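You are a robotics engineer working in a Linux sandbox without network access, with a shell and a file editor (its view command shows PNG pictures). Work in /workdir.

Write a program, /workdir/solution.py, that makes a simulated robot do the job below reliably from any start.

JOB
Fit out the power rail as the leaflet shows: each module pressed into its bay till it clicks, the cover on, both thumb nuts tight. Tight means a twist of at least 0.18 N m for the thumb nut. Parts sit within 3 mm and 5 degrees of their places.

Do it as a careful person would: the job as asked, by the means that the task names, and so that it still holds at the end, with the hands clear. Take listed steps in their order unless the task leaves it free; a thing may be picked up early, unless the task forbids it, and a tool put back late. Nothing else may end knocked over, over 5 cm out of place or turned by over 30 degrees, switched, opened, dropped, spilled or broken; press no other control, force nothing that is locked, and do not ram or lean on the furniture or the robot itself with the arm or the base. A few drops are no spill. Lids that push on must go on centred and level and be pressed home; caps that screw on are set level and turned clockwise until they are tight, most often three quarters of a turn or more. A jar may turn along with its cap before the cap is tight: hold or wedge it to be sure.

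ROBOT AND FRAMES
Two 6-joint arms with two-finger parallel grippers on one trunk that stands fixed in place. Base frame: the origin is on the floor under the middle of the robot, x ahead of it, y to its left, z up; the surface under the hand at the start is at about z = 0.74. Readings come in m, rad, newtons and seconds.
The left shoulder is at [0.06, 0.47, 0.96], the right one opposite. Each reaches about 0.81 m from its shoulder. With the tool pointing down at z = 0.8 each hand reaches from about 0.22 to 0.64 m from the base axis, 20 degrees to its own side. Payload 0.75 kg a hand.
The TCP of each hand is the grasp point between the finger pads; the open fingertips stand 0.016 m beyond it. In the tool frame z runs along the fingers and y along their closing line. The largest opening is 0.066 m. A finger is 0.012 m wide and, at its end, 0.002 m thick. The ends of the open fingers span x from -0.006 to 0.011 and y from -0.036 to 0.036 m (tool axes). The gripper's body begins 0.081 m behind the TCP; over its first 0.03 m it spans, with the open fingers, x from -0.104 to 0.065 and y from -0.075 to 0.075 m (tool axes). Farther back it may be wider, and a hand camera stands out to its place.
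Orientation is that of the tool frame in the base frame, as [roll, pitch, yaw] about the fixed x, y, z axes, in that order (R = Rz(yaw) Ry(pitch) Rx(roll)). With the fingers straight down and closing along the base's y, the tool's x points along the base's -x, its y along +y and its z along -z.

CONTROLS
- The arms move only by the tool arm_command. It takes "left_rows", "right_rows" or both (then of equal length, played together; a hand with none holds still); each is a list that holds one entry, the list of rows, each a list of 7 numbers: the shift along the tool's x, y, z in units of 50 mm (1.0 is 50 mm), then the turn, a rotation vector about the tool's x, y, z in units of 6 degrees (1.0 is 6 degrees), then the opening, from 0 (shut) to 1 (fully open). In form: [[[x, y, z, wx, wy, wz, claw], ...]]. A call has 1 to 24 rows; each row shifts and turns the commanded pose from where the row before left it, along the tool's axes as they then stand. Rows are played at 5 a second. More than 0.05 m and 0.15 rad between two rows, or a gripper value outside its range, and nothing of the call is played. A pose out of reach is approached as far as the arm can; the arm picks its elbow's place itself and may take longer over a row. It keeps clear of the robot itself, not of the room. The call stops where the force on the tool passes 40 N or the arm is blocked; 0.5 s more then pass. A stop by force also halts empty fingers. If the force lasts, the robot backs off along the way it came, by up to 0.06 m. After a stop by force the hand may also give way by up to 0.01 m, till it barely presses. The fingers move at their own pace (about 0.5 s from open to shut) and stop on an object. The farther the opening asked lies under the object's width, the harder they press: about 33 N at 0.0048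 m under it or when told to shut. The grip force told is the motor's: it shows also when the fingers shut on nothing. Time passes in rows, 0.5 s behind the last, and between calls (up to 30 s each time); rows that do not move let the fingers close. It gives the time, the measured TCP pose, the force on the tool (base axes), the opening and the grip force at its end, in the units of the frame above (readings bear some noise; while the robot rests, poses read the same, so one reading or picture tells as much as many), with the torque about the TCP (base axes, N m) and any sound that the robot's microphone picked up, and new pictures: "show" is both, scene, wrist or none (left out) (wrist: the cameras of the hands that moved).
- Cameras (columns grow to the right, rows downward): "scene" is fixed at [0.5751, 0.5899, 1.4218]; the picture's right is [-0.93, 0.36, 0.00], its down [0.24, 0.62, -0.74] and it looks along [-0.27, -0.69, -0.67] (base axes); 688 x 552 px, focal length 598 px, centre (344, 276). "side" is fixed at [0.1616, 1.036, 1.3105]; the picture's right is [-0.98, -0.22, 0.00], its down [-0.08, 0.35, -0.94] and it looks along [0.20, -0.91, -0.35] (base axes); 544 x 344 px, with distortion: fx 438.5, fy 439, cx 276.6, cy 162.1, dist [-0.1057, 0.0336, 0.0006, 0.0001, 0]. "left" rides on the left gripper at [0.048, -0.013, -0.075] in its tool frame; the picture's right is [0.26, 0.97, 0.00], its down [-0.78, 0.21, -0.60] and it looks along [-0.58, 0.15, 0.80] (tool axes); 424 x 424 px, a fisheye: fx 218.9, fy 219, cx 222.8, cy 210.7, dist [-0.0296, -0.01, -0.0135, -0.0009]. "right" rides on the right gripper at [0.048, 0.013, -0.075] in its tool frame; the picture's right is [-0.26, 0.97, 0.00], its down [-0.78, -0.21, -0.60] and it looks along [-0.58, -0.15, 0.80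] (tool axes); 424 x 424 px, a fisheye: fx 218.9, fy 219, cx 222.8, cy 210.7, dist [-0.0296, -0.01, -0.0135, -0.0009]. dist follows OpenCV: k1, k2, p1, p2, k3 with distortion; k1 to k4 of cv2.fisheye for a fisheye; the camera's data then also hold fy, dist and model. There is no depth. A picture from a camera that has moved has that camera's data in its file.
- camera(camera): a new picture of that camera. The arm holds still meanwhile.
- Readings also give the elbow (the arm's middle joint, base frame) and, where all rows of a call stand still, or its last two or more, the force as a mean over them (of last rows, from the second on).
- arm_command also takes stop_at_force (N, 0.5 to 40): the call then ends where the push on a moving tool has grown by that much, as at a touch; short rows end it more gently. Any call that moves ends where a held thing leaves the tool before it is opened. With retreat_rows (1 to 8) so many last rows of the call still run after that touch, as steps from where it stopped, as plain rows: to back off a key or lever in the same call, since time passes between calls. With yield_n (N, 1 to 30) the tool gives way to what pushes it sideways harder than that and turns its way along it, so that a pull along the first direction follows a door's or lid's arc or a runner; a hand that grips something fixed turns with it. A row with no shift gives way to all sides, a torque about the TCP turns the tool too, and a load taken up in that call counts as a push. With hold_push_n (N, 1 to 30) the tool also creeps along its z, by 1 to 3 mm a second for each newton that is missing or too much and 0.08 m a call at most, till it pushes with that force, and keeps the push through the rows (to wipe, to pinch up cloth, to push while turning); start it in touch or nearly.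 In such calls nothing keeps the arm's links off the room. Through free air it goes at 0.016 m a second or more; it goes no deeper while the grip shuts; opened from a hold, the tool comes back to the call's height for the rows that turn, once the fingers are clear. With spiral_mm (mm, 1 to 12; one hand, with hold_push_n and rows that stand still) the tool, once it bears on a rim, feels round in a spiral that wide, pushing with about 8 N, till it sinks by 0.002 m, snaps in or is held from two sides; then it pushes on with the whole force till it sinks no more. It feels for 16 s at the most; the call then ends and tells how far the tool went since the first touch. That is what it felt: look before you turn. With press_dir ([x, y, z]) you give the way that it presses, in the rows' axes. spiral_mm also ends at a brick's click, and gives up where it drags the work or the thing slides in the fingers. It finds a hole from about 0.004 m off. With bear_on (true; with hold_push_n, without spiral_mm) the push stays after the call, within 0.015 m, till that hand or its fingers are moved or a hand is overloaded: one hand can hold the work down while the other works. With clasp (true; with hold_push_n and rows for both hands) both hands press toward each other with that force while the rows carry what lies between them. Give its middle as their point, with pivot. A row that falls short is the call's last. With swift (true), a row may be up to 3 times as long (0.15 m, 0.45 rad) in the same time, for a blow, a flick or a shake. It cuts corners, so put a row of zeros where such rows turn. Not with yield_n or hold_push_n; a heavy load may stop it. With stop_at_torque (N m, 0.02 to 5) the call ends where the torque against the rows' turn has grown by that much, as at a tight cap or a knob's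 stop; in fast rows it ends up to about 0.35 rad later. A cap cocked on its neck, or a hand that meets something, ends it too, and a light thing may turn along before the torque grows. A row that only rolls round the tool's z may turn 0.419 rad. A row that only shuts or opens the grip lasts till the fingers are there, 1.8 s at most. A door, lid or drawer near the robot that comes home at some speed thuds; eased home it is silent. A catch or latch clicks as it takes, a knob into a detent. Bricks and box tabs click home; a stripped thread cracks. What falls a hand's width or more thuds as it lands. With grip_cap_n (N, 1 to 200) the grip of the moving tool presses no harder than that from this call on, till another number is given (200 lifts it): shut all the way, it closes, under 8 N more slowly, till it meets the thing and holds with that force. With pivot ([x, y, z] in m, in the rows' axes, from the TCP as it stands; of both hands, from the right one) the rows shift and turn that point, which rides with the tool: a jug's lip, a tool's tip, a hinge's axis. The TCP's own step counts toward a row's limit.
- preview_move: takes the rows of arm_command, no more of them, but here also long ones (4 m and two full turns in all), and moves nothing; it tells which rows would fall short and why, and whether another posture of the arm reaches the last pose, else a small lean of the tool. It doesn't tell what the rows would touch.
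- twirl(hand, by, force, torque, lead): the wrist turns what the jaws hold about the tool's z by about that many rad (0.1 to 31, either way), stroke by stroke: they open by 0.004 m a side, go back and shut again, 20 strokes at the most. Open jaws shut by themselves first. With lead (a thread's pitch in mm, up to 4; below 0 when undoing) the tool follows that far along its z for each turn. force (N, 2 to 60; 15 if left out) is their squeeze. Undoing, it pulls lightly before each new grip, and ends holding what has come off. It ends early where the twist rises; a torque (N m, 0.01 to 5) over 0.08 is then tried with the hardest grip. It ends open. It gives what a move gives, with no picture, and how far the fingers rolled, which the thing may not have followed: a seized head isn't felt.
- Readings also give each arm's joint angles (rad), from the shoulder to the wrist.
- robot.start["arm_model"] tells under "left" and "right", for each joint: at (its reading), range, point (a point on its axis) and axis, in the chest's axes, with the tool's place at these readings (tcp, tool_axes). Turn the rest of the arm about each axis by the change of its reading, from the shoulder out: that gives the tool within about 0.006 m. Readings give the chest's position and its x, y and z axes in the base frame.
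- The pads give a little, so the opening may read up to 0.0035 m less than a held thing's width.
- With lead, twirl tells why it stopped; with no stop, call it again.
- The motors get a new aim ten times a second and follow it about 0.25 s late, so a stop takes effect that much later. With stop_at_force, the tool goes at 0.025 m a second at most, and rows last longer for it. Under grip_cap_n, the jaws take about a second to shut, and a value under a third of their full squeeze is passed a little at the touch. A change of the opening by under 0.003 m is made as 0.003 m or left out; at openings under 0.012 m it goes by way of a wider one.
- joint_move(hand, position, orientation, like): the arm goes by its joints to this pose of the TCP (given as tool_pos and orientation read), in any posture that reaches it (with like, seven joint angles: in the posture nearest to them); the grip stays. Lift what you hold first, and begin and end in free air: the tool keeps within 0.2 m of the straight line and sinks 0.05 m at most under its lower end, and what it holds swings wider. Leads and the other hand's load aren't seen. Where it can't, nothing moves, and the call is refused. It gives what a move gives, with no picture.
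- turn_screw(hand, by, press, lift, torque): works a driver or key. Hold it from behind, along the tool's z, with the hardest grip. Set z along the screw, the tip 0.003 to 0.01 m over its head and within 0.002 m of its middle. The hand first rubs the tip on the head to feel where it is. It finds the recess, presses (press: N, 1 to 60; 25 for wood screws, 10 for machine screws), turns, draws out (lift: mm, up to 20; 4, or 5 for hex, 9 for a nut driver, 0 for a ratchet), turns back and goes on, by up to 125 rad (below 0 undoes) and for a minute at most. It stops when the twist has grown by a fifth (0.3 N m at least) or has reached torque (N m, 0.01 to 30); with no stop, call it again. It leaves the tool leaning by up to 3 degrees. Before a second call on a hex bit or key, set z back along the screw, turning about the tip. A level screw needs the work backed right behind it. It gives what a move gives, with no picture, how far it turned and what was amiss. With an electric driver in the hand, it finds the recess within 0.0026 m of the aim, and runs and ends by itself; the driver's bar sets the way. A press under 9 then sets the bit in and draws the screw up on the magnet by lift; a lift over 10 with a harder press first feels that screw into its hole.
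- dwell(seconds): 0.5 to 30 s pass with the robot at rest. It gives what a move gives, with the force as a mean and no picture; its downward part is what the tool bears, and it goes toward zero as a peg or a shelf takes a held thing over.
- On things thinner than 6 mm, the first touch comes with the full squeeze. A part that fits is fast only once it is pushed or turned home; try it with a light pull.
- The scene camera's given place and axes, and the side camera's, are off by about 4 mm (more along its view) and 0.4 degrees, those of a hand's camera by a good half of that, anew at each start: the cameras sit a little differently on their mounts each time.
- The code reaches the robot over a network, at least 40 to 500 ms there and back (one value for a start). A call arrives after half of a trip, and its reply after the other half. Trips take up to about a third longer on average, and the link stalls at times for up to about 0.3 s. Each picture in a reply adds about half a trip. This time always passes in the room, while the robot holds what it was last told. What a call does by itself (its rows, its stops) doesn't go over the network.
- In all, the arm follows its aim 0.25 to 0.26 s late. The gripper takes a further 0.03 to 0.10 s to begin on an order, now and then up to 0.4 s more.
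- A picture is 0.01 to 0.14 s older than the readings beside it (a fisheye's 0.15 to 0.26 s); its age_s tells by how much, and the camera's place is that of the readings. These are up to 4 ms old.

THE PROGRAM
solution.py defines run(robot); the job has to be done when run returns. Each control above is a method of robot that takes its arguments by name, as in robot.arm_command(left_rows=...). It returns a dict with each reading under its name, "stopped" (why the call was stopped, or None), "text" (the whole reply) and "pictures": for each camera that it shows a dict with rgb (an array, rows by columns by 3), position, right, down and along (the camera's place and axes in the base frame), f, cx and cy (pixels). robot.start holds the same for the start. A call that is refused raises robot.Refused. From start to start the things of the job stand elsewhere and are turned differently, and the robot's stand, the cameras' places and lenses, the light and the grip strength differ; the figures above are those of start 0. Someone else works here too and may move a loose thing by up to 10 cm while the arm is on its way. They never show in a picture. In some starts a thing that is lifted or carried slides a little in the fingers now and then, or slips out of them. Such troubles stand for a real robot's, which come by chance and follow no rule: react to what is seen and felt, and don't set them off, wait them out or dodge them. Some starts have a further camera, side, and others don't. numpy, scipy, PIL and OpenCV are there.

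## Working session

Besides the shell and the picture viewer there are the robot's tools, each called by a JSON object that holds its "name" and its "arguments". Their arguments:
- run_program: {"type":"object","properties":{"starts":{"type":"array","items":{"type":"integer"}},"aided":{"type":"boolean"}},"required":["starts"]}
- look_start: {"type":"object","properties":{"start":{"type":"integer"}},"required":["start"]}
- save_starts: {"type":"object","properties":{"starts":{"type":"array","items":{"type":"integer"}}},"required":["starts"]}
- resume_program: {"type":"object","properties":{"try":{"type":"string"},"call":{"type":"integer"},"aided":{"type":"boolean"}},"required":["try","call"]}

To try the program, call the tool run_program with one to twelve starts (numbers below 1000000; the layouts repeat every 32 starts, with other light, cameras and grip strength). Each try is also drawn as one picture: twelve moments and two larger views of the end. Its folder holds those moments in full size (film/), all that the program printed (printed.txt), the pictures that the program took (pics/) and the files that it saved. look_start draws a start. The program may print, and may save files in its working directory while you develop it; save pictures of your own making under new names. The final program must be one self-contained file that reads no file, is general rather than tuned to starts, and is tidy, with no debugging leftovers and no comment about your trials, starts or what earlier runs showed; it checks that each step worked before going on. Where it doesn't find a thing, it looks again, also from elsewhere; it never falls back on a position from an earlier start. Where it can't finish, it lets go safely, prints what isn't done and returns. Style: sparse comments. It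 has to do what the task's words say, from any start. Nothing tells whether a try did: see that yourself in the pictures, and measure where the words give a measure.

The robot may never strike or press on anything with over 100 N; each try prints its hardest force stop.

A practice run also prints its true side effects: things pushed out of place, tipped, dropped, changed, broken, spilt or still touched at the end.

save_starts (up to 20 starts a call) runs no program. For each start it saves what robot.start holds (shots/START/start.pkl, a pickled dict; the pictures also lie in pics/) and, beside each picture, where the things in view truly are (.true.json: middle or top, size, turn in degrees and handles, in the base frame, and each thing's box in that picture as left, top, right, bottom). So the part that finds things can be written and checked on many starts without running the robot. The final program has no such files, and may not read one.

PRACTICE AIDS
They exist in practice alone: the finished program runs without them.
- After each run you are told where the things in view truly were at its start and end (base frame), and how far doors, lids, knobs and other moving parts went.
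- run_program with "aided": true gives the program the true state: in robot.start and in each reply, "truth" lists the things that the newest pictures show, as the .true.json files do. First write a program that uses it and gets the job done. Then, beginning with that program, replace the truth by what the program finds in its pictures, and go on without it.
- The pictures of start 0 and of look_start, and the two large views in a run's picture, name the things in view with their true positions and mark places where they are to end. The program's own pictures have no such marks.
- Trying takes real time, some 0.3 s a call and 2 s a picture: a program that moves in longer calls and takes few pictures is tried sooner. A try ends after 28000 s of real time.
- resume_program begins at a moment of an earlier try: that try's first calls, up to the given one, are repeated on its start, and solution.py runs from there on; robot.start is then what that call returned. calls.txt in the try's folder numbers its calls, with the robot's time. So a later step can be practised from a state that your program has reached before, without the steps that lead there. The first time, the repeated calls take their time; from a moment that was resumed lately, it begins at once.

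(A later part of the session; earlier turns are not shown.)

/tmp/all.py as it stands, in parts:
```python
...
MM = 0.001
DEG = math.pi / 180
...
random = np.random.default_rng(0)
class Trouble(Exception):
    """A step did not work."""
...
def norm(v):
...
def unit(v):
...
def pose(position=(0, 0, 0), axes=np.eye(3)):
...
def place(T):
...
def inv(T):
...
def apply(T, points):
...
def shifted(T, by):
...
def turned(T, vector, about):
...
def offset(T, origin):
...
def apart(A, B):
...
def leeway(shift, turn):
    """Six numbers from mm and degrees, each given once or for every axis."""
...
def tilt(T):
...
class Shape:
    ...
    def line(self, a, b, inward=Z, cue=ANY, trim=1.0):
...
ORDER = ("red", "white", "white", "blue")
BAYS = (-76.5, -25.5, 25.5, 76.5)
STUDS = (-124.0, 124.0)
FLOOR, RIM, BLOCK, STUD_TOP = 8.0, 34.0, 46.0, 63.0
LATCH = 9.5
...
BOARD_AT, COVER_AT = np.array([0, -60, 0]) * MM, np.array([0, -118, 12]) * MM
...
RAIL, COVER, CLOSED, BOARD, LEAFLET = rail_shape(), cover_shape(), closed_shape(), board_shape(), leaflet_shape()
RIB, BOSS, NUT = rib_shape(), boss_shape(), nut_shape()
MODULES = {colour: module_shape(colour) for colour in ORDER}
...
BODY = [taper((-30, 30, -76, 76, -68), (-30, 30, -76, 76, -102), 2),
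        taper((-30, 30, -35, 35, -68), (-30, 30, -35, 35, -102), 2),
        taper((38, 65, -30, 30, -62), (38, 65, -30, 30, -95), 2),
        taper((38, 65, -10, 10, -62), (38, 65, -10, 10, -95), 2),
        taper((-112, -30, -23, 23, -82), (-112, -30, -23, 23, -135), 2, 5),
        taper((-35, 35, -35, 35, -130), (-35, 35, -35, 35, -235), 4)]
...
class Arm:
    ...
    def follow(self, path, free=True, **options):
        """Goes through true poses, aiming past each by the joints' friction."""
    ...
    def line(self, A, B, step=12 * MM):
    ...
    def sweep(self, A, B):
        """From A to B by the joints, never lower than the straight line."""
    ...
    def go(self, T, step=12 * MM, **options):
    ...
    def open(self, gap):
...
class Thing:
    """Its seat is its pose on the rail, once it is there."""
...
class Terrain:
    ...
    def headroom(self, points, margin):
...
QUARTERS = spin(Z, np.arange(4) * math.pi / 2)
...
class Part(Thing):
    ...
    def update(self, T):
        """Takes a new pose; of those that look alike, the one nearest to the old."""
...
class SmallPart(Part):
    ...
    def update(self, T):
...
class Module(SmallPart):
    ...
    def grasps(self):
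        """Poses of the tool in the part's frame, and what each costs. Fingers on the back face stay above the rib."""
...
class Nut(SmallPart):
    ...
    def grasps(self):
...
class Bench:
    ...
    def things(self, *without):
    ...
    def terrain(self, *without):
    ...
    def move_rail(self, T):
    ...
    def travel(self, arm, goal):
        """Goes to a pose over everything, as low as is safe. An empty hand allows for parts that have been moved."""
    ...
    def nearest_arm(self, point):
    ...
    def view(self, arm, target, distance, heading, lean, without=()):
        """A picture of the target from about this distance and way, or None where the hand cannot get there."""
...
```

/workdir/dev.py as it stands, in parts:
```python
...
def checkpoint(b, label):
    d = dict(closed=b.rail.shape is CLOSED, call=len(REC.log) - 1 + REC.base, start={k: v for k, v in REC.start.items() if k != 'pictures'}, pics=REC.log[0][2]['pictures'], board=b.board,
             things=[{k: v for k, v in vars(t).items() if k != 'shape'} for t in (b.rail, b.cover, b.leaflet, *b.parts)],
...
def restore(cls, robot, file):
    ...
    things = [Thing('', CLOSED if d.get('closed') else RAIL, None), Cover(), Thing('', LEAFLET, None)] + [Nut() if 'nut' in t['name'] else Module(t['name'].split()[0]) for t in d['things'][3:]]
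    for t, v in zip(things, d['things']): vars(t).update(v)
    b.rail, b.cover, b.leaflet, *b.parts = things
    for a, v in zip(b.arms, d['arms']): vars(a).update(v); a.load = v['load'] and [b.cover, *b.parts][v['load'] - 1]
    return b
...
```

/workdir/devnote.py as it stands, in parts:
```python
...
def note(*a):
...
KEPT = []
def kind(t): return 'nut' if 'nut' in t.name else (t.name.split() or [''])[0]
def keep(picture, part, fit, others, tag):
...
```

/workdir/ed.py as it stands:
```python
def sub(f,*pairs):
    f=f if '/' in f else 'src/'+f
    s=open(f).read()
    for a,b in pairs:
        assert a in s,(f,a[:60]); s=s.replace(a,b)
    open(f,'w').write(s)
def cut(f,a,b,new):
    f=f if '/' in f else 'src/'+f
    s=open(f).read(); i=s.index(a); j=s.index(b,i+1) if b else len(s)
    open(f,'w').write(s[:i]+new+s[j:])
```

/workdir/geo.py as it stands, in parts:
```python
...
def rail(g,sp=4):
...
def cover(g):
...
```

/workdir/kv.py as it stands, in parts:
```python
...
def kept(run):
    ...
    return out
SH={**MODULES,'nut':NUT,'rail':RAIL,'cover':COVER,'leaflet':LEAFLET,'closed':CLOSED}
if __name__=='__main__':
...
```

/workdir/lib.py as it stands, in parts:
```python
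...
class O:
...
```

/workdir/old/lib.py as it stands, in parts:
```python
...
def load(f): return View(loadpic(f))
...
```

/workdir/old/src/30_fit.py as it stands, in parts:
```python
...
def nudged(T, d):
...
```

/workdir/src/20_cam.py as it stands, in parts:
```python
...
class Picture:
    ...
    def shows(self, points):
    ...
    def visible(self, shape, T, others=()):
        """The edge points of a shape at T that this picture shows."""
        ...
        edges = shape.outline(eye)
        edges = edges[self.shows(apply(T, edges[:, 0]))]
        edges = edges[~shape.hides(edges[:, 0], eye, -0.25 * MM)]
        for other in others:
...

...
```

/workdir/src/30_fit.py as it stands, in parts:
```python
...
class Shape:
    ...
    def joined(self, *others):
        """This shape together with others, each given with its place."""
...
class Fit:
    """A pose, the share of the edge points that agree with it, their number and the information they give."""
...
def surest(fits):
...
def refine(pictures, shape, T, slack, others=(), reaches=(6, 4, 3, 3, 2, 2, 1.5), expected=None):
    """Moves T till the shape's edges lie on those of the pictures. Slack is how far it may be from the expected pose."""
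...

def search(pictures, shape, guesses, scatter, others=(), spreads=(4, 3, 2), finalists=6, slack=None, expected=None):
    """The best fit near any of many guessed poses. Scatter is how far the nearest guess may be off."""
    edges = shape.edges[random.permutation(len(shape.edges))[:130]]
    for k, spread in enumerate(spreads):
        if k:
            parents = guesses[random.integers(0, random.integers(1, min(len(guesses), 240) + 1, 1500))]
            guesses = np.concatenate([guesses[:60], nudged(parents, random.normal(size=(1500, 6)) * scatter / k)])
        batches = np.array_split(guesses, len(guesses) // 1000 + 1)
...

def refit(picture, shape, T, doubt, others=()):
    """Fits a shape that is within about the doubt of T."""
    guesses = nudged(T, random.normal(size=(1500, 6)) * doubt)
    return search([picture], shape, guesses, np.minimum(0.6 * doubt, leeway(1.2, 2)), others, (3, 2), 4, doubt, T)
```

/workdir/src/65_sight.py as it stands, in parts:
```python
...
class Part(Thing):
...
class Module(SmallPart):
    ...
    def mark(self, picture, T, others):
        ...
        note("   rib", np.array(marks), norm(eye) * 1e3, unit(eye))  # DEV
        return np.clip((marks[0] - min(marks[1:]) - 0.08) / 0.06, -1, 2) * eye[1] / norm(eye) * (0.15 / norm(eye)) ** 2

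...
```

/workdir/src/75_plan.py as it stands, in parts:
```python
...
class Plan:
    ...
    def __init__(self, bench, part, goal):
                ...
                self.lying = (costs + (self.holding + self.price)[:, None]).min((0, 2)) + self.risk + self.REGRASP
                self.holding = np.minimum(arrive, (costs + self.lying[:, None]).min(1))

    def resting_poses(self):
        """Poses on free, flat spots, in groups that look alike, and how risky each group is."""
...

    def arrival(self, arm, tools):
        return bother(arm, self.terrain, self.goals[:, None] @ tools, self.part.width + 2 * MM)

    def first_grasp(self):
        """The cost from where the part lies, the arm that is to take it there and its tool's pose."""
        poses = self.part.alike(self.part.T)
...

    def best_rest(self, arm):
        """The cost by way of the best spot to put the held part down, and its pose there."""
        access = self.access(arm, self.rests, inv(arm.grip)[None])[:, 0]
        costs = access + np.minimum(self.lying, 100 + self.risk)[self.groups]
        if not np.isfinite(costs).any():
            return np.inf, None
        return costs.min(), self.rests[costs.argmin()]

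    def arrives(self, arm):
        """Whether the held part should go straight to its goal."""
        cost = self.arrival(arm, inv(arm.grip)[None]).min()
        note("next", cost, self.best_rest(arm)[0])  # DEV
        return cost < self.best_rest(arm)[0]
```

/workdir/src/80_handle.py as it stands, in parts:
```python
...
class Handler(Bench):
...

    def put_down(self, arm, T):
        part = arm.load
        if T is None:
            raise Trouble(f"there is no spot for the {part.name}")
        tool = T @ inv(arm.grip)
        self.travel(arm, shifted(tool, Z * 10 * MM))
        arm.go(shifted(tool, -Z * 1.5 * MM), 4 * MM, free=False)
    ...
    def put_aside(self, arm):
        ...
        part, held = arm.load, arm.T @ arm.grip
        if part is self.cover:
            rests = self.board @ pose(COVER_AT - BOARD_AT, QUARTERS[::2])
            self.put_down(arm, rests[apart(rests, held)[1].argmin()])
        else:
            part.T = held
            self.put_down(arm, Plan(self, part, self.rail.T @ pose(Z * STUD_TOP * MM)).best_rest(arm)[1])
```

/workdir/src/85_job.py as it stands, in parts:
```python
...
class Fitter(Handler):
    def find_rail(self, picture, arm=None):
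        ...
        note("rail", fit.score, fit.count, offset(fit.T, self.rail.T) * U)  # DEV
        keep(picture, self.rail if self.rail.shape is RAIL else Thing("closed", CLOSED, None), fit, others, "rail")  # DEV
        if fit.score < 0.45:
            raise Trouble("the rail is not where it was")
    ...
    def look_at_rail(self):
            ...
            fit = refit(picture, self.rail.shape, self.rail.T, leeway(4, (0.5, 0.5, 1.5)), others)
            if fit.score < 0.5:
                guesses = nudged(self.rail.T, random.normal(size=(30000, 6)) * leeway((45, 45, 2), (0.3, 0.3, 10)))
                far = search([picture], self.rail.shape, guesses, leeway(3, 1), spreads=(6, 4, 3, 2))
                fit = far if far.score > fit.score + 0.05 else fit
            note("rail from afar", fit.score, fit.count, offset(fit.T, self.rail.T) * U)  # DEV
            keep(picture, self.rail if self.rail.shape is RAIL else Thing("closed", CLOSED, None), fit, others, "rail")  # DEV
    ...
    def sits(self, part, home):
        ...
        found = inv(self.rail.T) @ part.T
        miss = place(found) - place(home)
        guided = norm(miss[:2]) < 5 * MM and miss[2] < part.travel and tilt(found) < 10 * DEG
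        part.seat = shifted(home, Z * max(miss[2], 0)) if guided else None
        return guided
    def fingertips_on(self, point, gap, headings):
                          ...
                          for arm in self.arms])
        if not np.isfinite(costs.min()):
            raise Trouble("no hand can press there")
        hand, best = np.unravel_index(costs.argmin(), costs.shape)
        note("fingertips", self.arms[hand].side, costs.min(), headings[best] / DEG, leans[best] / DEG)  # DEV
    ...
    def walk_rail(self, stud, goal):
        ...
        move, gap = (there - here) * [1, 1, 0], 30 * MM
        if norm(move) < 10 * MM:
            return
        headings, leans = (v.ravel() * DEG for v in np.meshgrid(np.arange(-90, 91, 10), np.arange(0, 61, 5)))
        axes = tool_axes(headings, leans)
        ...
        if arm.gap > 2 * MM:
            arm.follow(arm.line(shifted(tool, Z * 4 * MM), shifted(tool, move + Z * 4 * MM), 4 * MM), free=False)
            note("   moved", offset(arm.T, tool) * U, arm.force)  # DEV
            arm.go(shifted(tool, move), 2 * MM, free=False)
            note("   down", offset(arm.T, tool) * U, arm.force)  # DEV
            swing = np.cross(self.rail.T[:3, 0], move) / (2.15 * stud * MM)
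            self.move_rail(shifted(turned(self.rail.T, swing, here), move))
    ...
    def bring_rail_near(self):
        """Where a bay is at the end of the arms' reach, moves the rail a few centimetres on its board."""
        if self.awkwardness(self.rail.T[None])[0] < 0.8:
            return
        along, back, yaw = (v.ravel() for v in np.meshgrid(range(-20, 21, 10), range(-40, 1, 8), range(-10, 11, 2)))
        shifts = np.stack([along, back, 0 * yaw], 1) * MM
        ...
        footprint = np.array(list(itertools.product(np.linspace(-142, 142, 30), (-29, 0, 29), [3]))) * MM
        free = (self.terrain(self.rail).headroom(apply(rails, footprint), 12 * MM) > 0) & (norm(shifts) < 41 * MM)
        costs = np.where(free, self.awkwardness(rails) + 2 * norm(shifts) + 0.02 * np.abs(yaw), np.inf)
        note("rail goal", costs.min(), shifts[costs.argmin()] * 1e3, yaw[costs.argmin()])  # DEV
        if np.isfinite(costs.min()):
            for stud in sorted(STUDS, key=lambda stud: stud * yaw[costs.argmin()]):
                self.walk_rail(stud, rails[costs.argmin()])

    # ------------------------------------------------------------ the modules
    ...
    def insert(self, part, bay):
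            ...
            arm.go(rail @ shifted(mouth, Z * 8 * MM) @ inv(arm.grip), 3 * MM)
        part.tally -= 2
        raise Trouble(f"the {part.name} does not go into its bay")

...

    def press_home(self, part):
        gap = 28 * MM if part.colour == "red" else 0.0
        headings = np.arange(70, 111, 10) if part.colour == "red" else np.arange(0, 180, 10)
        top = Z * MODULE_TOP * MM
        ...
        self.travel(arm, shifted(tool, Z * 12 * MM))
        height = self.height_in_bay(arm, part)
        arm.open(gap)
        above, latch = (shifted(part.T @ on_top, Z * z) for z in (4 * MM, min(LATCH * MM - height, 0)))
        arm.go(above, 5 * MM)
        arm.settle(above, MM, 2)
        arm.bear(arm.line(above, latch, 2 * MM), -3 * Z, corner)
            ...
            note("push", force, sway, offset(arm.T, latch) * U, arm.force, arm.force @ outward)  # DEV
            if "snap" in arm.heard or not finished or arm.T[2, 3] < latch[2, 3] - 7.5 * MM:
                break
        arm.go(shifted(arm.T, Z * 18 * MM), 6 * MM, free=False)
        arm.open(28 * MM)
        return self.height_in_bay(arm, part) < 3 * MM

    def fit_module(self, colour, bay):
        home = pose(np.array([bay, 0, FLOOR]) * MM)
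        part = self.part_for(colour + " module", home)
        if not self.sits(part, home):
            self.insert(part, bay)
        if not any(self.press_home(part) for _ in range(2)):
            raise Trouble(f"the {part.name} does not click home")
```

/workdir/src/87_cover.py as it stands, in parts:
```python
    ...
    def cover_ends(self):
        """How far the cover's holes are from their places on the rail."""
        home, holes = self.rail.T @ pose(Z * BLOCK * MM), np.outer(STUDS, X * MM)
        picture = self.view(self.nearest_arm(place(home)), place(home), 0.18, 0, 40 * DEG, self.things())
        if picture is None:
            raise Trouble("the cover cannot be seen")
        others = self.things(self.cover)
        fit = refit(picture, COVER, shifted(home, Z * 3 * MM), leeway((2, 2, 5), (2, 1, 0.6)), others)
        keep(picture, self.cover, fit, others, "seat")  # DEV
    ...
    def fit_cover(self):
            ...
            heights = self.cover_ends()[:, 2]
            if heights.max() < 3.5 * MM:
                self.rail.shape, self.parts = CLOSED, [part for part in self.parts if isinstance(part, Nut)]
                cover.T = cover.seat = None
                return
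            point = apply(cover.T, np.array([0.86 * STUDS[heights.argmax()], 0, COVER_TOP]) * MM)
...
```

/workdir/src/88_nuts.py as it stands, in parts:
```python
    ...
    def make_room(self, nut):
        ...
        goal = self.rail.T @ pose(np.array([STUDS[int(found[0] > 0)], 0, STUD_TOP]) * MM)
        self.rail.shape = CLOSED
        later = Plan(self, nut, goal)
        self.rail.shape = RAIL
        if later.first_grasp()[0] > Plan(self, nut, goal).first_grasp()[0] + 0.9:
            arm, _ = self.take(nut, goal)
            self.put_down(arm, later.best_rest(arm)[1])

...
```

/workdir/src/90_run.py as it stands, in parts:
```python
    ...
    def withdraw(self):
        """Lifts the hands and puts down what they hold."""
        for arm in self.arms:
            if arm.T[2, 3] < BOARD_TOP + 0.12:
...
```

```bash
cd /workdir && cat runs/02[0-9]*/trace.txt runs/01[0-9]*/trace.txt | grep "   rib \[" | python3 -c "
import sys,re
rows=[]
for l in sys.stdin:
    v=[float(x) for x in re.findall(r'-?\d+\.\d+',l)]
    if len(v)==7: rows.append(v)
rows=sorted(set(map(tuple,rows)),key=lambda v:v[0]-min(v[1:3]))
for lo,hi in ((0,200),(200,300),(300,600)):
    print(lo,hi,' '.join(f'{v[0]-min(v[1:3]):.2f}/{v[0]:.2f}' for v in rows if lo<=v[3]<hi))
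"
```

```text
0 200 -0.13/0.14 -0.11/0.10 -0.09/0.11 -0.08/0.04 -0.06/0.11 -0.06/0.18 -0.05/0.09 -0.05/0.08 -0.05/0.16 -0.04/0.15 -0.04/0.23 -0.02/0.25 -0.02/0.14 -0.02/0.14 -0.01/0.13 -0.01/0.18 -0.01/0.06 -0.01/0.12 -0.01/0.15 -0.01/0.13 -0.01/0.10 -0.01/0.20 -0.01/0.14 0.00/0.10 0.00/0.08 0.00/0.13 0.00/0.04 0.00/0.25 0.00/0.05 0.00/0.09 0.01/0.18 0.01/0.15 0.01/0.18 0.01/0.06 0.01/0.01 0.01/0.31 0.01/0.14 0.01/0.14 0.02/0.16 0.02/0.09 0.02/0.15 0.02/0.14 0.03/0.12 0.03/0.12 0.03/0.16 0.03/0.11 0.03/0.18 0.03/0.10 0.04/0.13 0.04/0.26 0.04/0.17 0.04/0.14 0.04/0.13 0.04/0.07 0.05/0.12 0.05/0.14 0.05/0.14 0.06/0.21 0.06/0.17 0.07/0.21 0.07/0.23 0.08/0.23 0.11/0.19 0.15/0.21 0.27/0.55 0.38/0.60 0.39/0.56 0.45/0.57 0.47/0.73 0.47/0.67 0.49/0.63 0.50/0.68 0.52/0.76 0.54/0.69 0.54/0.71 0.55/0.69 0.56/0.72 0.56/0.75 0.57/0.87 0.59/0.74 0.59/0.67 0.60/0.79 0.60/0.78 0.61/0.74 0.63/0.73 0.64/0.79 0.64/0.79 0.64/0.80 0.64/0.80 0.65/0.75 0.66/0.84 0.66/0.85 0.66/0.79 0.66/0.80 0.66/0.78 0.66/0.78 0.68/0.88 0.68/0.86 0.68/0.83 0.68/0.81 0.68/0.80 0.69/0.83 0.69/0.80 0.70/0.87 0.70/0.83 0.70/0.85 0.71/0.83 0.71/0.84 0.72/0.90 0.72/0.84 0.73/0.84 0.73/0.83 0.74/0.84 0.74/0.89 0.75/0.88 0.76/0.85
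200 300 -0.08/0.45 -0.07/0.07 -0.06/0.12 -0.04/0.35 -0.04/0.06 -0.02/0.17 -0.02/0.27 0.01/0.09 0.01/0.11 0.01/0.13 0.04/0.22 0.05/0.26 0.06/0.12 0.06/0.17 0.08/0.34 0.09/0.39 0.11/0.31 0.13/0.43 0.18/0.46 0.21/0.25 0.24/0.52 0.25/0.52 0.25/0.46 0.27/0.74 0.34/0.68 0.40/0.63 0.43/0.52 0.50/0.74 0.58/0.86
300 600 -0.24/0.19 -0.19/0.19 -0.09/0.23 -0.06/0.42 -0.04/0.24 0.02/0.36 0.03/0.41 0.03/0.17 0.03/0.04 0.04/0.32 0.05/0.19 0.06/0.20 0.11/0.22 0.12/0.35 0.12/0.34 0.13/0.49 0.15/0.35 0.15/0.27 0.18/0.34 0.20/0.47 0.20/0.46 0.22/0.55 0.25/0.73 0.27/0.41 0.27/0.31 0.28/0.58 0.28/0.49 0.30/0.50 0.34/0.68 0.35/0.82 0.35/0.64 0.37/0.42 0.38/0.55 0.39/0.62 0.40/0.51 0.41/0.59 0.42/0.66 0.44/0.65 0.44/0.68 0.49/0.58 0.54/0.63 0.58/0.75 0.58/0.79 0.59/0.79 0.62/0.69
```

```bash
cd /workdir
python3 - <<'E'
from ed import *
sub('20_cam.py',('''        edges = edges[self.shows(apply(T, edges[:, 0]))]
''','''        normals = np.cross(edges[:, 1], eye - edges[:, 0])
        grazing = edges[:, 3].any(1) & (np.abs((unit(normals) * edges[:, 2]).sum(1)) < 0.25)
        edges = edges[self.shows(apply(T, edges[:, 0])) & ~grazing]
'''))
sub('30_fit.py',('''def search(pictures, shape, guesses, scatter, others=(), spreads=(4, 3, 2), finalists=6, slack=None, expected=None):
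    """The best fit near any of many guessed poses. Scatter is how far the nearest guess may be off."""
    edges = shape.edges[random.permutation(len(shape.edges))[:130]]
''','''def search(pictures, shape, guesses, scatter, others=(), spreads=(4, 3, 2), finalists=6, slack=None, expected=None):
    """The best fit near any of many guessed poses. Scatter is how far the nearest guess may be off."""
    edges = shape.edges if expected is None else pictures[0].visible(shape, expected, others)
    edges = edges[random.permutation(len(edges))[:130]]
    if len(edges) == 0:
        return Fit(guesses[0])
'''),
('''    guesses = nudged(T, random.normal(size=(1500, 6)) * doubt)
    return search([picture], shape, guesses, np.minimum(0.6 * doubt, leeway(1.2, 2)), others, (3, 2), 4, doubt, T)
''','''    guesses = nudged(T, random.normal(size=(1500, 6)) * doubt)
    found = search([picture], shape, guesses, np.minimum(0.6 * doubt, leeway(1.2, 2)), others, (3, 2), 4, doubt, T)
    return surest([found, refine([picture], shape, T, doubt, others)])
'''))
sub('65_sight.py',('(marks[0] - min(marks[1:]) - 0.08) / 0.06','(marks[0] - min(marks[1:]) - 0.21) / 0.12'))
E
cat > t.py <<'E'
from kv import *
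# re-fit the kept rail pictures with merged modules
for run in ('024_start37','024_start39','024_start33'):
    for k in kept(run):
        if k['tag']!='rail' or k['kind']!='rail': continue
        others=[O(SH[n],T) for n,T in k['others'] if n in SH]
        home=[]; rest=[]
        for (n,T) in k['others']:
            if n not in SH: continue
            at=place(inv(k['T'])@T)
            if n in MODULES and abs(at[1])<.008 and abs(at[2]-.008)<.007 and abs(at[0])<.1: home.append((MODULES[n],np.array([min(BAYS,key=lambda b:abs(b-at[0]*1e3)),0,9.2])*MM))
            else: rest.append(O(SH[n],T))
        if len(home)<2: continue
        f0=refit(k['pic'],RAIL,k['T'],leeway(2.5,(.3,.3,.8)),others)
        f=refit(k['pic'],RAIL.joined(*home),k['T'],leeway(2.5,(.3,.3,.8)),rest)
        print(run[-2:],k['i'],len(home),f"{k['score']:.2f} -> {f0.score:.2f} {f0.count} -> {f.score:.2f} {f.count}",(offset(f.T,k['T'])*U).round(1))
E
python3 t.py
```

```text
37 244 2 0.81 -> 0.63 324 -> 0.65 532 [ 0.1 -0.  -0.1  0.1 -0.2  0. ]
37 253 2 0.85 -> 0.64 311 -> 0.60 542 [ 0.  -0.1 -0.1  0.1 -0.1  0. ]
37 266 2 0.81 -> 0.81 344 -> 0.79 491 [-0.   0.2  0.1 -0.1 -0.1 -0. ]
37 276 2 0.84 -> 0.85 356 -> 0.82 500 [-0.   0.2  0.2 -0.  -0.1 -0. ]
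37 308 3 0.79 -> 0.54 211 -> 0.60 472 [ 0.  -0.1 -0.3  0.2 -0.2  0. ]
37 319 3 0.34 -> 0.86 148 -> 0.76 225 [ 5.3 -2.7 -5.5  0.3 -0.  -0.2]
37 324 3 0.83 -> 0.84 310 -> 0.80 655 [-0.  -0.   0.2  0.  -0.3  0. ]
37 328 3 0.57 -> 0.88 158 -> 0.77 265 [-0.3  0.7  2.2  0.2 -0.1  0. ]
37 339 3 0.53 -> 0.85 124 -> 0.77 258 [-0.4  0.6  2.3  0.1 -0.1  0. ]
37 341 4 0.34 -> 0.86 155 -> 0.75 358 [ 4.1  0.1  0.7  0.2 -0.1 -0.6]
37 346 4 0.83 -> 0.84 276 -> 0.80 715 [-0.1  0.1  0.4 -0.1 -0.3 -0. ]
37 350 4 0.53 -> 0.83 127 -> 0.72 285 [-0.4  0.5  1.9  0.1 -0.1  0. ]
37 362 4 0.58 -> 0.88 167 -> 0.79 407 [-0.3  0.3  1.5  0.  -0.   0. ]
37 378 4 0.49 -> 0.59 138 -> 0.50 477 [-0.3  0.1  1.   0.   0.   0.1]
39 174 2 0.84 -> 0.58 284 -> 0.56 476 [-0.  -0.  -0.2 -0.1 -0.   0. ]
39 185 2 0.64 -> 0.90 233 -> 0.88 318 [-0.   0.1  0.1  0.  -0.   0. ]
39 195 2 0.61 -> 0.88 196 -> 0.86 286 [-0.   0.2  0.3  0.1 -0.   0. ]
39 233 3 0.89 -> 0.59 222 -> 0.60 482 [ 0.1 -0.2 -0.2  0.1 -0.2 -0. ]
39 244 3 0.51 -> 0.76 109 -> 0.70 330 [-0.  -0.3 -0.   0.3  0.   0. ]
39 253 3 0.49 -> 0.77 82 -> 0.70 294 [ 0.2 -5.  -3.8  0.3 -0.   0.1]
39 255 2 0.48 -> 0.85 89 -> 0.87 210 [-0.1  0.1  0.3  0.1 -0.   0. ]
39 270 4 0.44 -> 0.75 96 -> 0.77 405 [-0.2  0.6  1.5  0.3 -0.   0. ]
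39 275 4 0.50 -> 0.84 284 -> 0.77 754 [-1.9 -1.3 -6.3  0.3 -0.5  0.1]
39 279 3 0.82 -> 0.84 120 -> 0.85 234 [-0.  -0.6 -0.2  0.2  0.  -0. ]
39 295 4 0.68 -> 0.89 112 -> 0.75 346 [ 0.1 -3.4  0.   0.4 -0.2 -0.1]
39 315 4 0.64 -> 0.86 42 -> 0.73 223 [-3.1  2.9 -4.8  0.2 -0.2  0.1]
39 333 4 0.53 -> 0.60 144 -> 0.58 506 [-0.1  4.2 -1.3  0.1  0.1  0. ]
39 342 4 0.51 -> 0.58 144 -> 0.57 474 [ 0.   4.2 -0.1  0.1 -0.3  0.1]
39 351 4 0.41 -> 0.51 129 -> 0.51 468 [-0.1  5.6 -0.3 -0.  -0.2  0.1]
39 361 4 0.84 -> 0.84 272 -> 0.82 726 [ 0.  -0.2  0.2  0.3 -0.2  0.2]
39 374 4 0.81 -> 0.60 238 -> 0.51 610 [-0.1  0.  -1.1  0.1  0.1  0. ]
33 116 2 0.86 -> 0.59 310 -> 0.56 503 [-0.  -0.2 -0.4 -0.1 -0.2  0. ]
33 127 2 0.60 -> 0.84 207 -> 0.75 277 [ 0.1 -0.  -0.1 -0.  -0.1  0. ]
33 136 2 0.62 -> 0.88 198 -> 0.78 270 [ 0.   0.1  0.1  0.  -0.1  0. ]
33 173 3 0.86 -> 0.53 194 -> 0.53 442 [ 0.1 -1.2  0.   0.  -0.2 -0. ]
33 184 3 0.50 -> 0.81 119 -> 0.83 182 [-0.1  0.1  1.1  0.1  0.1 -0. ]
33 194 3 0.23 -> 0.84 123 -> 0.82 161 [5.1 0.2 1.6 0.  0.  0.7]
33 199 3 0.83 -> 0.83 271 -> 0.75 644 [ 0.1  0.3  0.2 -0.3 -0.3 -0.2]
```

```bash
cd /workdir && python3 - <<'E'
from ed import *
sub('75_plan.py',('''    def arrival(self, arm, tools):
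        return bother(arm, self.terrain, self.goals[:, None] @ tools, self.part.width + 2 * MM)
''','''    def arrival(self, arm, tools):
        """The hand has to stay above the part's underside: flatter grips are poor at guiding it."""
        flat = apply(tools, np.vstack(BODY))[..., 2].min(-1) < 5 * MM
        return np.where(flat, np.inf, bother(arm, self.terrain, self.goals[:, None] @ tools, self.part.width + 2 * MM))
'''))
sub('80_handle.py',('''        else:
            part.T = held
            self.put_down(arm, Plan(self, part, self.rail.T @ pose(Z * STUD_TOP * MM)).best_rest(arm)[1])
''','''            return
        part.T = held
        plan = Plan(self, part, self.rail.T @ pose(Z * STUD_TOP * MM))
        # A part that is held too flat is set on its edge, and rights itself in the fingers.
        for _ in range(4):
            if plan.best_rest(arm)[1] is None:
                arm.grip = turned(arm.grip, 0.25 * np.cross(Z, arm.grip[:3, 2]), apply(arm.grip, part.middle))
        self.put_down(arm, plan.best_rest(arm)[1])
'''))
sub('85_job.py',
('''        keep(picture, self.rail if self.rail.shape is RAIL else Thing("closed", CLOSED, None), fit, others, "rail")  # DEV
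        if fit.score < 0.45:''','''        keep(picture, self.rail, fit, others, "rail")  # DEV
        if fit.score < 0.45:'''),
('''            if fit.score < 0.5:
                guesses''','''            if fit.score < 0.7:
                guesses'''),
('''                far = search([picture], self.rail.shape, guesses, leeway(3, 1), spreads=(6, 4, 3, 2))
                fit = far if far.score > fit.score + 0.05 else fit
''','''                fit = surest([fit, search([picture], self.rail.shape, guesses, leeway(3, 1), others, (6, 4, 3, 2))])
'''),
('''            keep(picture, self.rail if self.rail.shape is RAIL else Thing("closed", CLOSED, None), fit, others, "rail")  # DEV
            if fit.score > 0.4:''','''            keep(picture, self.rail, fit, others, "rail")  # DEV
            if fit.score > 0.45:'''),
('''        miss = place(found) - place(home)
        guided = norm(miss[:2]) < 5 * MM and miss[2] < part.travel and tilt(found) < 10 * DEG
''','''        miss = place(found) - place(home)
        guided = norm(miss[:2]) < 0.25 * part.width and miss[2] < part.travel * (1 if tilt(found) < 10 * DEG else 0.6)
'''),
('''        if norm(move) < 10 * MM:
            return
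''','''        if norm(move) < 7 * MM:
            return
'''),
('''            arm.follow(arm.line(shifted(tool, Z * 4 * MM), shifted(tool, move + Z * 4 * MM), 4 * MM), free=False)
            note("   moved", offset(arm.T, tool) * U, arm.force)  # DEV
            arm.go(shifted(tool, move), 2 * MM, free=False)
            note("   down", offset(arm.T, tool) * U, arm.force)  # DEV
            swing''','''            began, aim = place(arm.T), shifted(tool, move + Z * 3 * MM)
            for _ in range(3):
                arm.go(aim, 4 * MM, free=False)
                note("   moved", offset(arm.T, tool) * U, arm.force)  # DEV
                short = (began + move - place(arm.T)) * [1, 1, 0]
                if norm(short) < 3 * MM:
                    break
                aim = shifted(aim, short * min(0.9, 12 * MM / norm(short)))
            move = (place(arm.T) - began) * [1, 1, 0]
            swing'''),
('(norm(shifts) < 41 * MM)','(norm(shifts) < 39 * MM)'),
('''        if self.awkwardness(self.rail.T[None])[0] < 0.8:
            return
        along''','''        if self.awkwardness(self.rail.T[None])[0] < 0.8:
            return
        along'''),
('''        if np.isfinite(costs.min()):
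            for stud in sorted(STUDS, key=lambda stud: stud * yaw[costs.argmin()]):
                self.walk_rail(stud, rails[costs.argmin()])
''','''        if np.isfinite(costs.min()):
            for stud in 2 * sorted(STUDS, key=lambda stud: stud * yaw[costs.argmin()]):
                self.walk_rail(stud, rails[costs.argmin()])
'''),
('''        part.tally -= 2
''','''        part.tally = -0.3
'''),
('''        height = self.height_in_bay(arm, part)
        arm.open(gap)
''','''        height = self.height_in_bay(arm, part)
        if height < 0.5 * LATCH * MM:
            return True
        arm.open(gap)
'''),
('''    def press_home(self, part):
''','''    def press_home(self, part):
        """Tells whether the module is seen to be home or is heard to click."""
'''),
('''            if "snap" in arm.heard or not finished or arm.T[2, 3] < latch[2, 3] - 7.5 * MM:
                break
        arm.go(shifted(arm.T, Z * 18 * MM), 6 * MM, free=False)
        arm.open(28 * MM)
        return self.height_in_bay(arm, part) < 3 * MM
''','''            clicked = "snap" in arm.heard
            if clicked or not finished or arm.T[2, 3] < latch[2, 3] - 7.5 * MM:
                break
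        arm.go(shifted(arm.T, Z * 18 * MM), 6 * MM, free=False)
        arm.open(28 * MM)
        return clicked
'''),
('''        if not any(self.press_home(part) for _ in range(2)):
            raise Trouble(f"the {part.name} does not click home")
''','''        if not any(self.press_home(part) for _ in range(3)):
            raise Trouble(f"the {part.name} does not click home")
        self.rail.shape = self.rail.shape.joined((part.shape, place(home) + Z * MM))
        self.parts.remove(part)
'''),
('''        part = self.part_for(colour + " module", home)
''','''        part = self.part_for(colour + " module", home)
        self.bring_rail_near()
'''),
)
sub('87_cover.py',
('''        home, holes = self.rail.T @ pose(Z * BLOCK * MM), np.outer(STUDS, X * MM)
        picture = self.view(self.nearest_arm(place(home)), place(home), 0.18, 0, 40 * DEG, self.things())
        if picture is None:
            raise Trouble("the cover cannot be seen")
        others = self.things(self.cover)
''','''        picture = self.view(self.nearest_arm(self.cover.centre), place(self.cover.T), 0.18, 0, 40 * DEG, self.things())
        if picture is None:
            raise Trouble("the cover cannot be seen")
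        home, holes = self.find_rail(picture) @ pose(Z * BLOCK * MM), np.outer(STUDS, X * MM)
        others = self.things(self.cover)
'''),
('''            if heights.max() < 3.5 * MM:
                self.rail.shape, self.parts = CLOSED, [part for part in self.parts if isinstance(part, Nut)]
                cover.T = cover.seat = None
''','''            if heights.max() < 3.5 * MM:
                self.rail.shape, cover.T, cover.seat = CLOSED, None, None
'''))
sub('90_run.py',
('''        """Lifts the hands and puts down what they hold."""
''','''        """Lifts the hands and puts down what they hold. What has slipped out is taken to lie right below."""
        for part in self.things(self.rail, self.leaflet):
            if part.seat is None:
                drop = self.terrain(part).headroom(apply(part.T, part.shape.edges[:, 0]), 0)
                part.T = shifted(part.T, -Z * max(drop, 0))
'''))
sub('./dev.py',
("d = dict(closed=b.rail.shape is CLOSED,","d = dict(closed=b.rail.shape is CLOSED, fitted=4 - sum(isinstance(p, Module) for p in b.parts),"),
("    for t, v in zip(things, d['things']): vars(t).update(v)\n","    for t, v in zip(things, d['things']): vars(t).update(v)\n    if not d.get('closed'): things[0].shape = with_modules(d.get('fitted', 0))\n"))
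sub('./devnote.py',
("def kind(t): return 'nut' if 'nut' in t.name else (t.name.split() or [''])[0]",
'''def with_modules(n): return RAIL.joined(*[(MODULES[c], np.array([x, 0, FLOOR + 1]) * MM) for c, x in list(zip(ORDER, BAYS))[:n]]) if n else RAIL
def kind(t):
    if t.shape is CLOSED: return 'closed'
    if t.name == 'rail': return 'rail' + str((len(t.shape.boxes) - len(RAIL.boxes)) // 2 or '')
    return next((n for n, s in {**MODULES, 'nut': NUT, 'cover': COVER}.items() if s is t.shape), t.name)'''))
sub('./kv.py',("'closed':CLOSED}","'closed':CLOSED,**{f'rail{n}':with_modules(n) for n in range(1,5)}}"))
E
grep -n "self.cover.centre\|middle" src/87_cover.py; cat sweep.py
```

```text
72:        picture = self.view(self.nearest_arm(self.cover.centre), place(self.cover.T), 0.18, 0, 40 * DEG, self.things())
from lib import *
import lib; lib.note=lambda *a:None
R=Replay('023_start1')
def setup(n,turn=0):
    b=Fitter(R); th=truth(n); b.parts=[]
    g=lambda name:[t for t in th if t['name']==name][0]
    b.rail=Thing('rail',RAIL,pose(np.array(g('power rail')['centre'][:2]+[.75]),QUARTERS[3])); b.board=b.rail.T@pose(BOARD_AT); b.cover.T=b.rail.T@pose(COVER_AT)
    b.leaflet=Thing('leaflet',LEAFLET,b.board@pose(.17*Y))
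    for t in th:
        if 'module' in t['name']:
            p=Module(t['name'].split()[0]); p.T=p.poses(np.array(t['centre']),spin(Z,t['yaw']*DEG))
        elif 'nut' in t['name']:
            p=Nut(); A=spin(Z,t['yaw']*DEG+turn)@spin(X,t['tilt']*DEG); p.T=pose(np.array(t['centre'])-A[:,2]*.008,A)
        else: continue
        b.parts.append(p)
    return b
def chain(b,p,goal):
    out=[]
    for _ in range(5):
        plan=Plan(b,p,goal); c,arm,tool=plan.first_grasp()
        out.append(f'{arm.side[0]}{c:.1f}')
        if not np.isfinite(c): return ' '.join(out)+' FAIL'
        arm.load,arm.grip=p,inv(tool)@p.T
        ok=plan.arrives(arm); T=plan.best_rest(arm)[1]; arm.load=None
        if ok: return ' '.join(out)
        if T is None: return ' '.join(out)+' NOREST'
        p.T=T
    return ' '.join(out)+' LONG'
if __name__=='__main__':
  for n in map(int,sys.argv[1:]) if len(sys.argv)>1 else range(32):
    b=setup(n); line=[f'{n:2d} x{b.rail.T[0,3]:.3f} y{b.rail.T[1,3]:.3f} n{len(b.parts)}']
    for c,x in zip(ORDER,BAYS):
        home=pose(np.array([x,0,FLOOR])*MM)
        try: p=b.part_for(c+' module',home)
        except ValueError: line.append('missing'); continue
        line.append(chain(b,p,b.rail.T@pose(np.array([x,0,RIM])*MM)))
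        p.seat=shifted(home,Z*.018); p.T=b.rail.T@p.seat
        try: b.fingertips_on(apply(p.T,Z*.046),.028*(c=='red'),(np.arange(70,111,10) if c=='red' else np.arange(0,180,10))*DEG)
        except Trouble: line[-1]+=' NOPRESS'
        p.seat=home; p.T=b.rail.T@home
    b.rail.shape=CLOSED; b.cover.T=None; b.parts=[p for p in b.parts if isinstance(p,Nut)]
    for x in STUDS:
        home=pose(np.array([x,0,54])*MM)
        try: p=b.part_for('thumb nut',home)
        except ValueError: line.append('missing'); continue
        line.append(f'N{tilt(p.T)/DEG:.0f} '+chain(b,p,b.rail.T@pose(np.array([x,0,STUD_TOP])*MM))); p.seat=home; p.T=b.rail.T@home
    print(' | '.join(line),flush=True)
```

```bash
cd /workdir && python3 - <<'E'
from ed import *
sub('85_job.py',('''        if not np.isfinite(costs.min()):
            raise Trouble("no hand can move the rail")
''','''        if not np.isfinite(costs.min()):
            return
'''))
sub('./sweep.py',("    b=setup(n); line","    b=setup(n); b.walk_rail=lambda stud,goal:b.move_rail(goal); b.bring_rail_near(); line"))
E
(python3 sweep.py 0 1 2 3 4 5 6 7 8 9 10 11 12 13 14 15 > /tmp/s1 2>&1 &  python3 sweep.py 16 17 18 19 20 21 22 23 24 25 26 27 28 29 30 31 > /tmp/s2 2>&1; wait); cat /tmp/s1 /tmp/s2 | grep "^ *[0-9]* x\|Error\|line"
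```

```text
 0 x0.553 y-0.085 n6 | r0.5 | l3.4 r0.1 | r0.1 | r3.2 r0.0 | N0 l0.1 | N90 r1.2
 1 x0.503 y-0.035 n6 | r1.6 | l0.2 | r0.0 | l3.6 r0.6 | N0 l0.2 | N180 r4.2 r0.1
 2 x0.553 y0.015 n6 | r3.4 l0.1 | l0.5 | r0.3 | l3.4 r0.1 | N13 l0.4 | N0 r0.0
 3 x0.503 y-0.035 n6 | r0.6 | r0.2 | l0.5 | l3.6 r0.6 | N0 l0.0 | N180 r4.2 r0.1
 4 x0.571 y0.005 n6 | r4.1 l0.1 | l1.6 | r0.4 | l3.9 r0.1 | N0 l0.2 | N90 r4.3 r0.1
 5 x0.571 y-0.105 n6 | r0.4 | l3.9 r0.4 | r0.0 | l3.8 r0.8 | N38 linf FAIL | N0 r0.0
 6 x0.553 y0.015 n6 | r3.4 l0.1 | l0.1 | r1.5 | l3.4 r0.1 | N0 l0.0 | N0 r0.0
 7 x0.553 y-0.135 n6 | r0.1 | l3.3 r0.0 | r0.0 | l3.1 r0.1 | N0 linf FAIL | N0 r0.0
 8 x0.503 y-0.035 n6 | r0.3 | l1.1 | r0.1 | l3.6 r0.0 | N90 l0.1 | N0 r0.0
 9 x0.503 y-0.035 n6 | r0.5 | l0.2 | r0.0 | l3.6 r0.6 | N0 l0.1 | N0 l3.0 r0.0
10 x0.553 y0.015 n6 | r3.4 l0.1 | l0.3 | r0.7 | l3.4 r0.1 | N90 l0.1 | N90 r3.5 r0.1
11 x0.553 y-0.135 n6 | r0.1 | r2.1 | r0.0 | r0.1 | N0 l0.1 | N0 r0.0
12 x0.553 y-0.035 n6 | r3.4 l0.1 | l0.5 | r0.1 | l3.3 r0.0 | N0 l0.0 | N0 r0.2
13 x0.503 y0.065 n6 | r3.1 l0.1 | l0.0 | r0.6 | l0.1 | N0 l0.0 | N14 r0.4
14 x0.553 y0.065 n6 | r3.4 l0.0 | l0.1 | l0.7 | l1.9 | N0 l0.0 | N0 r0.1
15 x0.503 y-0.085 n6 | r0.1 | l2.9 | r0.0 | l3.2 r0.2 | N14 l0.6 | N0 r0.0
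16 x0.503 y-0.085 n6 | r0.1 | r0.3 | r0.0 | l3.2 r0.2 | N13 l0.1 | N0 r0.0
17 x0.503 y-0.135 n6 | r0.0 | r0.0 | r1.9 | l3.1 r0.1 | N0 l0.1 | N0 r0.0
18 x0.503 y-0.085 n6 | r0.1 | l1.5 | r0.0 | r0.5 | N0 r0.3 | N12 l3.0 r0.0
19 x0.553 y-0.035 n6 | r3.4 l0.1 | l3.6 r0.3 | r0.1 | l3.3 r0.0 | N0 l0.0 | N14 r1.3
20 x0.553 y-0.035 n6 | r3.4 l0.1 | l3.5 l0.5 | r0.1 | l3.3 r0.0 | N0 l0.0 | N0 r0.0
21 x0.571 y0.005 n6 | r4.0 l0.1 | l0.2 | r0.3 | l3.9 r0.1 | N0 l0.0 | N0 r0.0
22 x0.603 y-0.135 n6 | r3.2 r0.2 | r0.4 | r0.0 | l3.3 r0.3 | N0 l0.5 | N0 r0.0
23 x0.553 y0.015 n6 | r3.4 l0.1 | l0.1 | r2.0 | l3.4 r0.1 | N0 l0.0 | N0 r0.0
24 x0.629 y-0.105 n6 | r3.3 r0.3 | r3.2 r0.2 | l4.0 r0.2 | l3.9 r0.1 | N0 l0.5 | N90 r0.2
25 x0.553 y-0.135 n6 | r0.2 | l3.1 r0.1 | r0.0 | l3.2 r0.1 | N0 l0.1 | N0 r0.0
26 x0.553 y-0.035 n6 | r3.4 l0.1 | l0.7 | r0.1 | l3.3 r0.0 | N14 l1.2 | N0 r0.0
27 x0.553 y-0.135 n6 | r0.1 | l3.1 r0.1 | r0.0 | l3.1 r0.1 | N15 l0.6 | N0 r0.0
28 x0.503 y-0.135 n6 | r0.1 | l3.2 r0.1 | r0.0 | l3.1 r0.1 | N0 l0.1 | N0 r0.0
29 x0.503 y-0.135 n6 | r0.0 | l3.1 r0.1 | r0.0 | l3.1 r0.1 | N0 r0.0 | N0 r0.0
30 x0.503 y-0.035 n6 | r0.7 | l0.1 | r0.0 | l3.6 r0.0 | N0 l0.0 | N0 r0.0
31 x0.503 y-0.035 n6 | r0.4 | l0.1 | r0.0 | r0.5 | N0 linf FAIL | N14 r1.0
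```

```bash
cd /workdir && python3 - <<'E'
from ed import *
cut('75_plan.py','    def best_rest(self, arm):','    def arrives(self, arm):','''    def best_rest(self, arm):
        """The cost by way of the best spot to put the held part down, its pose there and the tool's.

        A part that is held too flat for any spot is set down tilted, and rights itself."""
        grip = arm.grip
        for extra in range(4):
            access = self.access(arm, self.rests, inv(grip)[None])[:, 0]
            costs = access + np.minimum(self.lying, 100 + self.risk)[self.groups] + extra
            if np.isfinite(costs).any():
                return costs.min(), self.rests[costs.argmin()], self.rests[costs.argmin()] @ inv(grip)
            grip = turned(grip, 0.25 * np.cross(Z, grip[:3, 2]), apply(grip, self.part.middle))
        return np.inf, None, None

''')
sub('75_plan.py',('''                self.holding = np.minimum(arrive, (costs + self.lying[:, None]).min(1))
''','''                self.holding = np.minimum(arrive, (costs + self.lying[:, None]).min(1))
            self.holding = np.minimum(self.holding, np.where(self.grasps[:, 2, 2] < -0.3, self.lying.min() + 5, np.inf))
'''))
sub('80_handle.py',('''    def put_down(self, arm, T):
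''','''    def put_down(self, arm, T, tool):
'''),('''        tool = T @ inv(arm.grip)
        self.travel(arm, shifted(tool, Z * 10 * MM))''','''        self.travel(arm, shifted(tool, Z * 10 * MM))'''),
('''            self.put_down(arm, plan.best_rest(arm)[1])
        raise''','''            self.put_down(arm, *plan.best_rest(arm)[1:])
        raise'''))
cut('80_handle.py','        if part is self.cover:\n            rests',None,'''        if part is self.cover:
            rests = self.board @ pose(COVER_AT - BOARD_AT, QUARTERS[::2])
            rest = rests[apart(rests, held)[1].argmin()]
            self.put_down(arm, rest, rest @ inv(arm.grip))
        else:
            part.T = held
            self.put_down(arm, *Plan(self, part, self.rail.T @ pose(Z * STUD_TOP * MM)).best_rest(arm)[1:])
''')
sub('88_nuts.py',('self.put_down(arm, later.best_rest(arm)[1])','self.put_down(arm, *later.best_rest(arm)[1:])'),
('''        self.rail.shape = CLOSED
        later = Plan(self, nut, goal)
        self.rail.shape = RAIL
''','''        shape, self.rail.shape = self.rail.shape, CLOSED
        later = Plan(self, nut, goal)
        self.rail.shape = shape
'''))
E
python3 sweep.py 5 24 1 | grep "^ *[0-9]* x\|Error\|line"; ./build.sh exp/whole.py
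```

```text
 5 x0.571 y-0.105 n6 | r0.4 | l3.9 r0.4 | r0.0 | l3.8 r0.8 | N38 linf FAIL | N0 r0.0
24 x0.629 y-0.105 n6 | r3.3 r0.3 | r3.2 r0.2 | l4.0 r0.2 | l3.9 r0.1 | N0 l0.5 | N90 r0.2
 1 x0.503 y-0.035 n6 | r1.6 | l0.2 | r0.0 | l3.6 r0.6 | N0 l0.2 | N180 r4.2 r0.1
2205 solution.py
```

```bash
cd /workdir && cat > t.py <<'E'
from sweep import *
b=setup(5); b.walk_rail=lambda stud,goal:b.move_rail(goal); b.bring_rail_near()
d=pickle.load(open('runs/024_start37/ck_done5.pkl','rb'))
b.rail.shape=CLOSED; b.cover.T=None; b.parts=[p for p in b.parts if isinstance(p,Nut)]
T=[t['T'] for t in d['things'] if 'nut' in t['name'] and t['T'][1,3]>0][0]
print(T[:3,2],place(T))
p=[p for p in b.parts if p.T[1,3]>0][0]; print(p.T[:3,2])
goal=b.rail.T@pose(np.array([-124,0,STUD_TOP])*MM)
for yaw in range(0,360,30):
    p.T=turned(T,Z*yaw*DEG,apply(T,p.middle)); print(yaw,p.T[:3,2],end=' '); print(chain(b,p,goal))
E
python3 t.py | grep -v "^plan\|^next\|^rail goal" | sed 's/plan thumb.*//' ; python3 - <<'E'
import json,glob
for f in glob.glob('/workdir/shots/5/pics/*scene*.true.json'):
    for t in json.load(open(f))['things']:
        if 'nut' in t['name']: print(t)
E
```

```text
[0.61 0.01 0.8 ] [0.65 0.16 0.74]
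[ 0.56 -0.25  0.79]
0 [0.61 0.01 0.8 ] l6.4 r0.2
30 [0.52 0.31 0.8 ] linf FAIL
60 [0.29 0.53 0.8 ] linf FAIL
90 [-0.01  0.61  0.8 ] linf FAIL
120 [-0.31  0.52  0.8 ] l4.4 l0.1
150 [-0.53  0.29  0.8 ] linf FAIL
180 [-0.61 -0.01  0.8 ] l4.2 l0.1
210 [-0.52 -0.31  0.8 ] linf FAIL
240 [-0.29 -0.53  0.8 ] linf FAIL
270 [ 0.01 -0.61  0.8 ] linf FAIL
300 [ 0.31 -0.52  0.8 ] linf FAIL
330 [ 0.53 -0.29  0.8 ] linf FAIL
{'name': 'thumb nut', 'centre': [0.657, 0.16, 0.751], 'size': [0.026, 0.026, 0.016], 'yaw': 66.0, 'tilt': 38, 'foot_top_z': [0.734, 0.768], 'box': [396, 216, 410, 231]}
{'name': 'thumb nut', 'centre': [0.569, -0.385, 0.758], 'size': [0.026, 0.026, 0.016], 'yaw': 132.0, 'tilt': 0, 'foot_top_z': [0.75, 0.766], 'box': [457, 477, 481, 503]}
```

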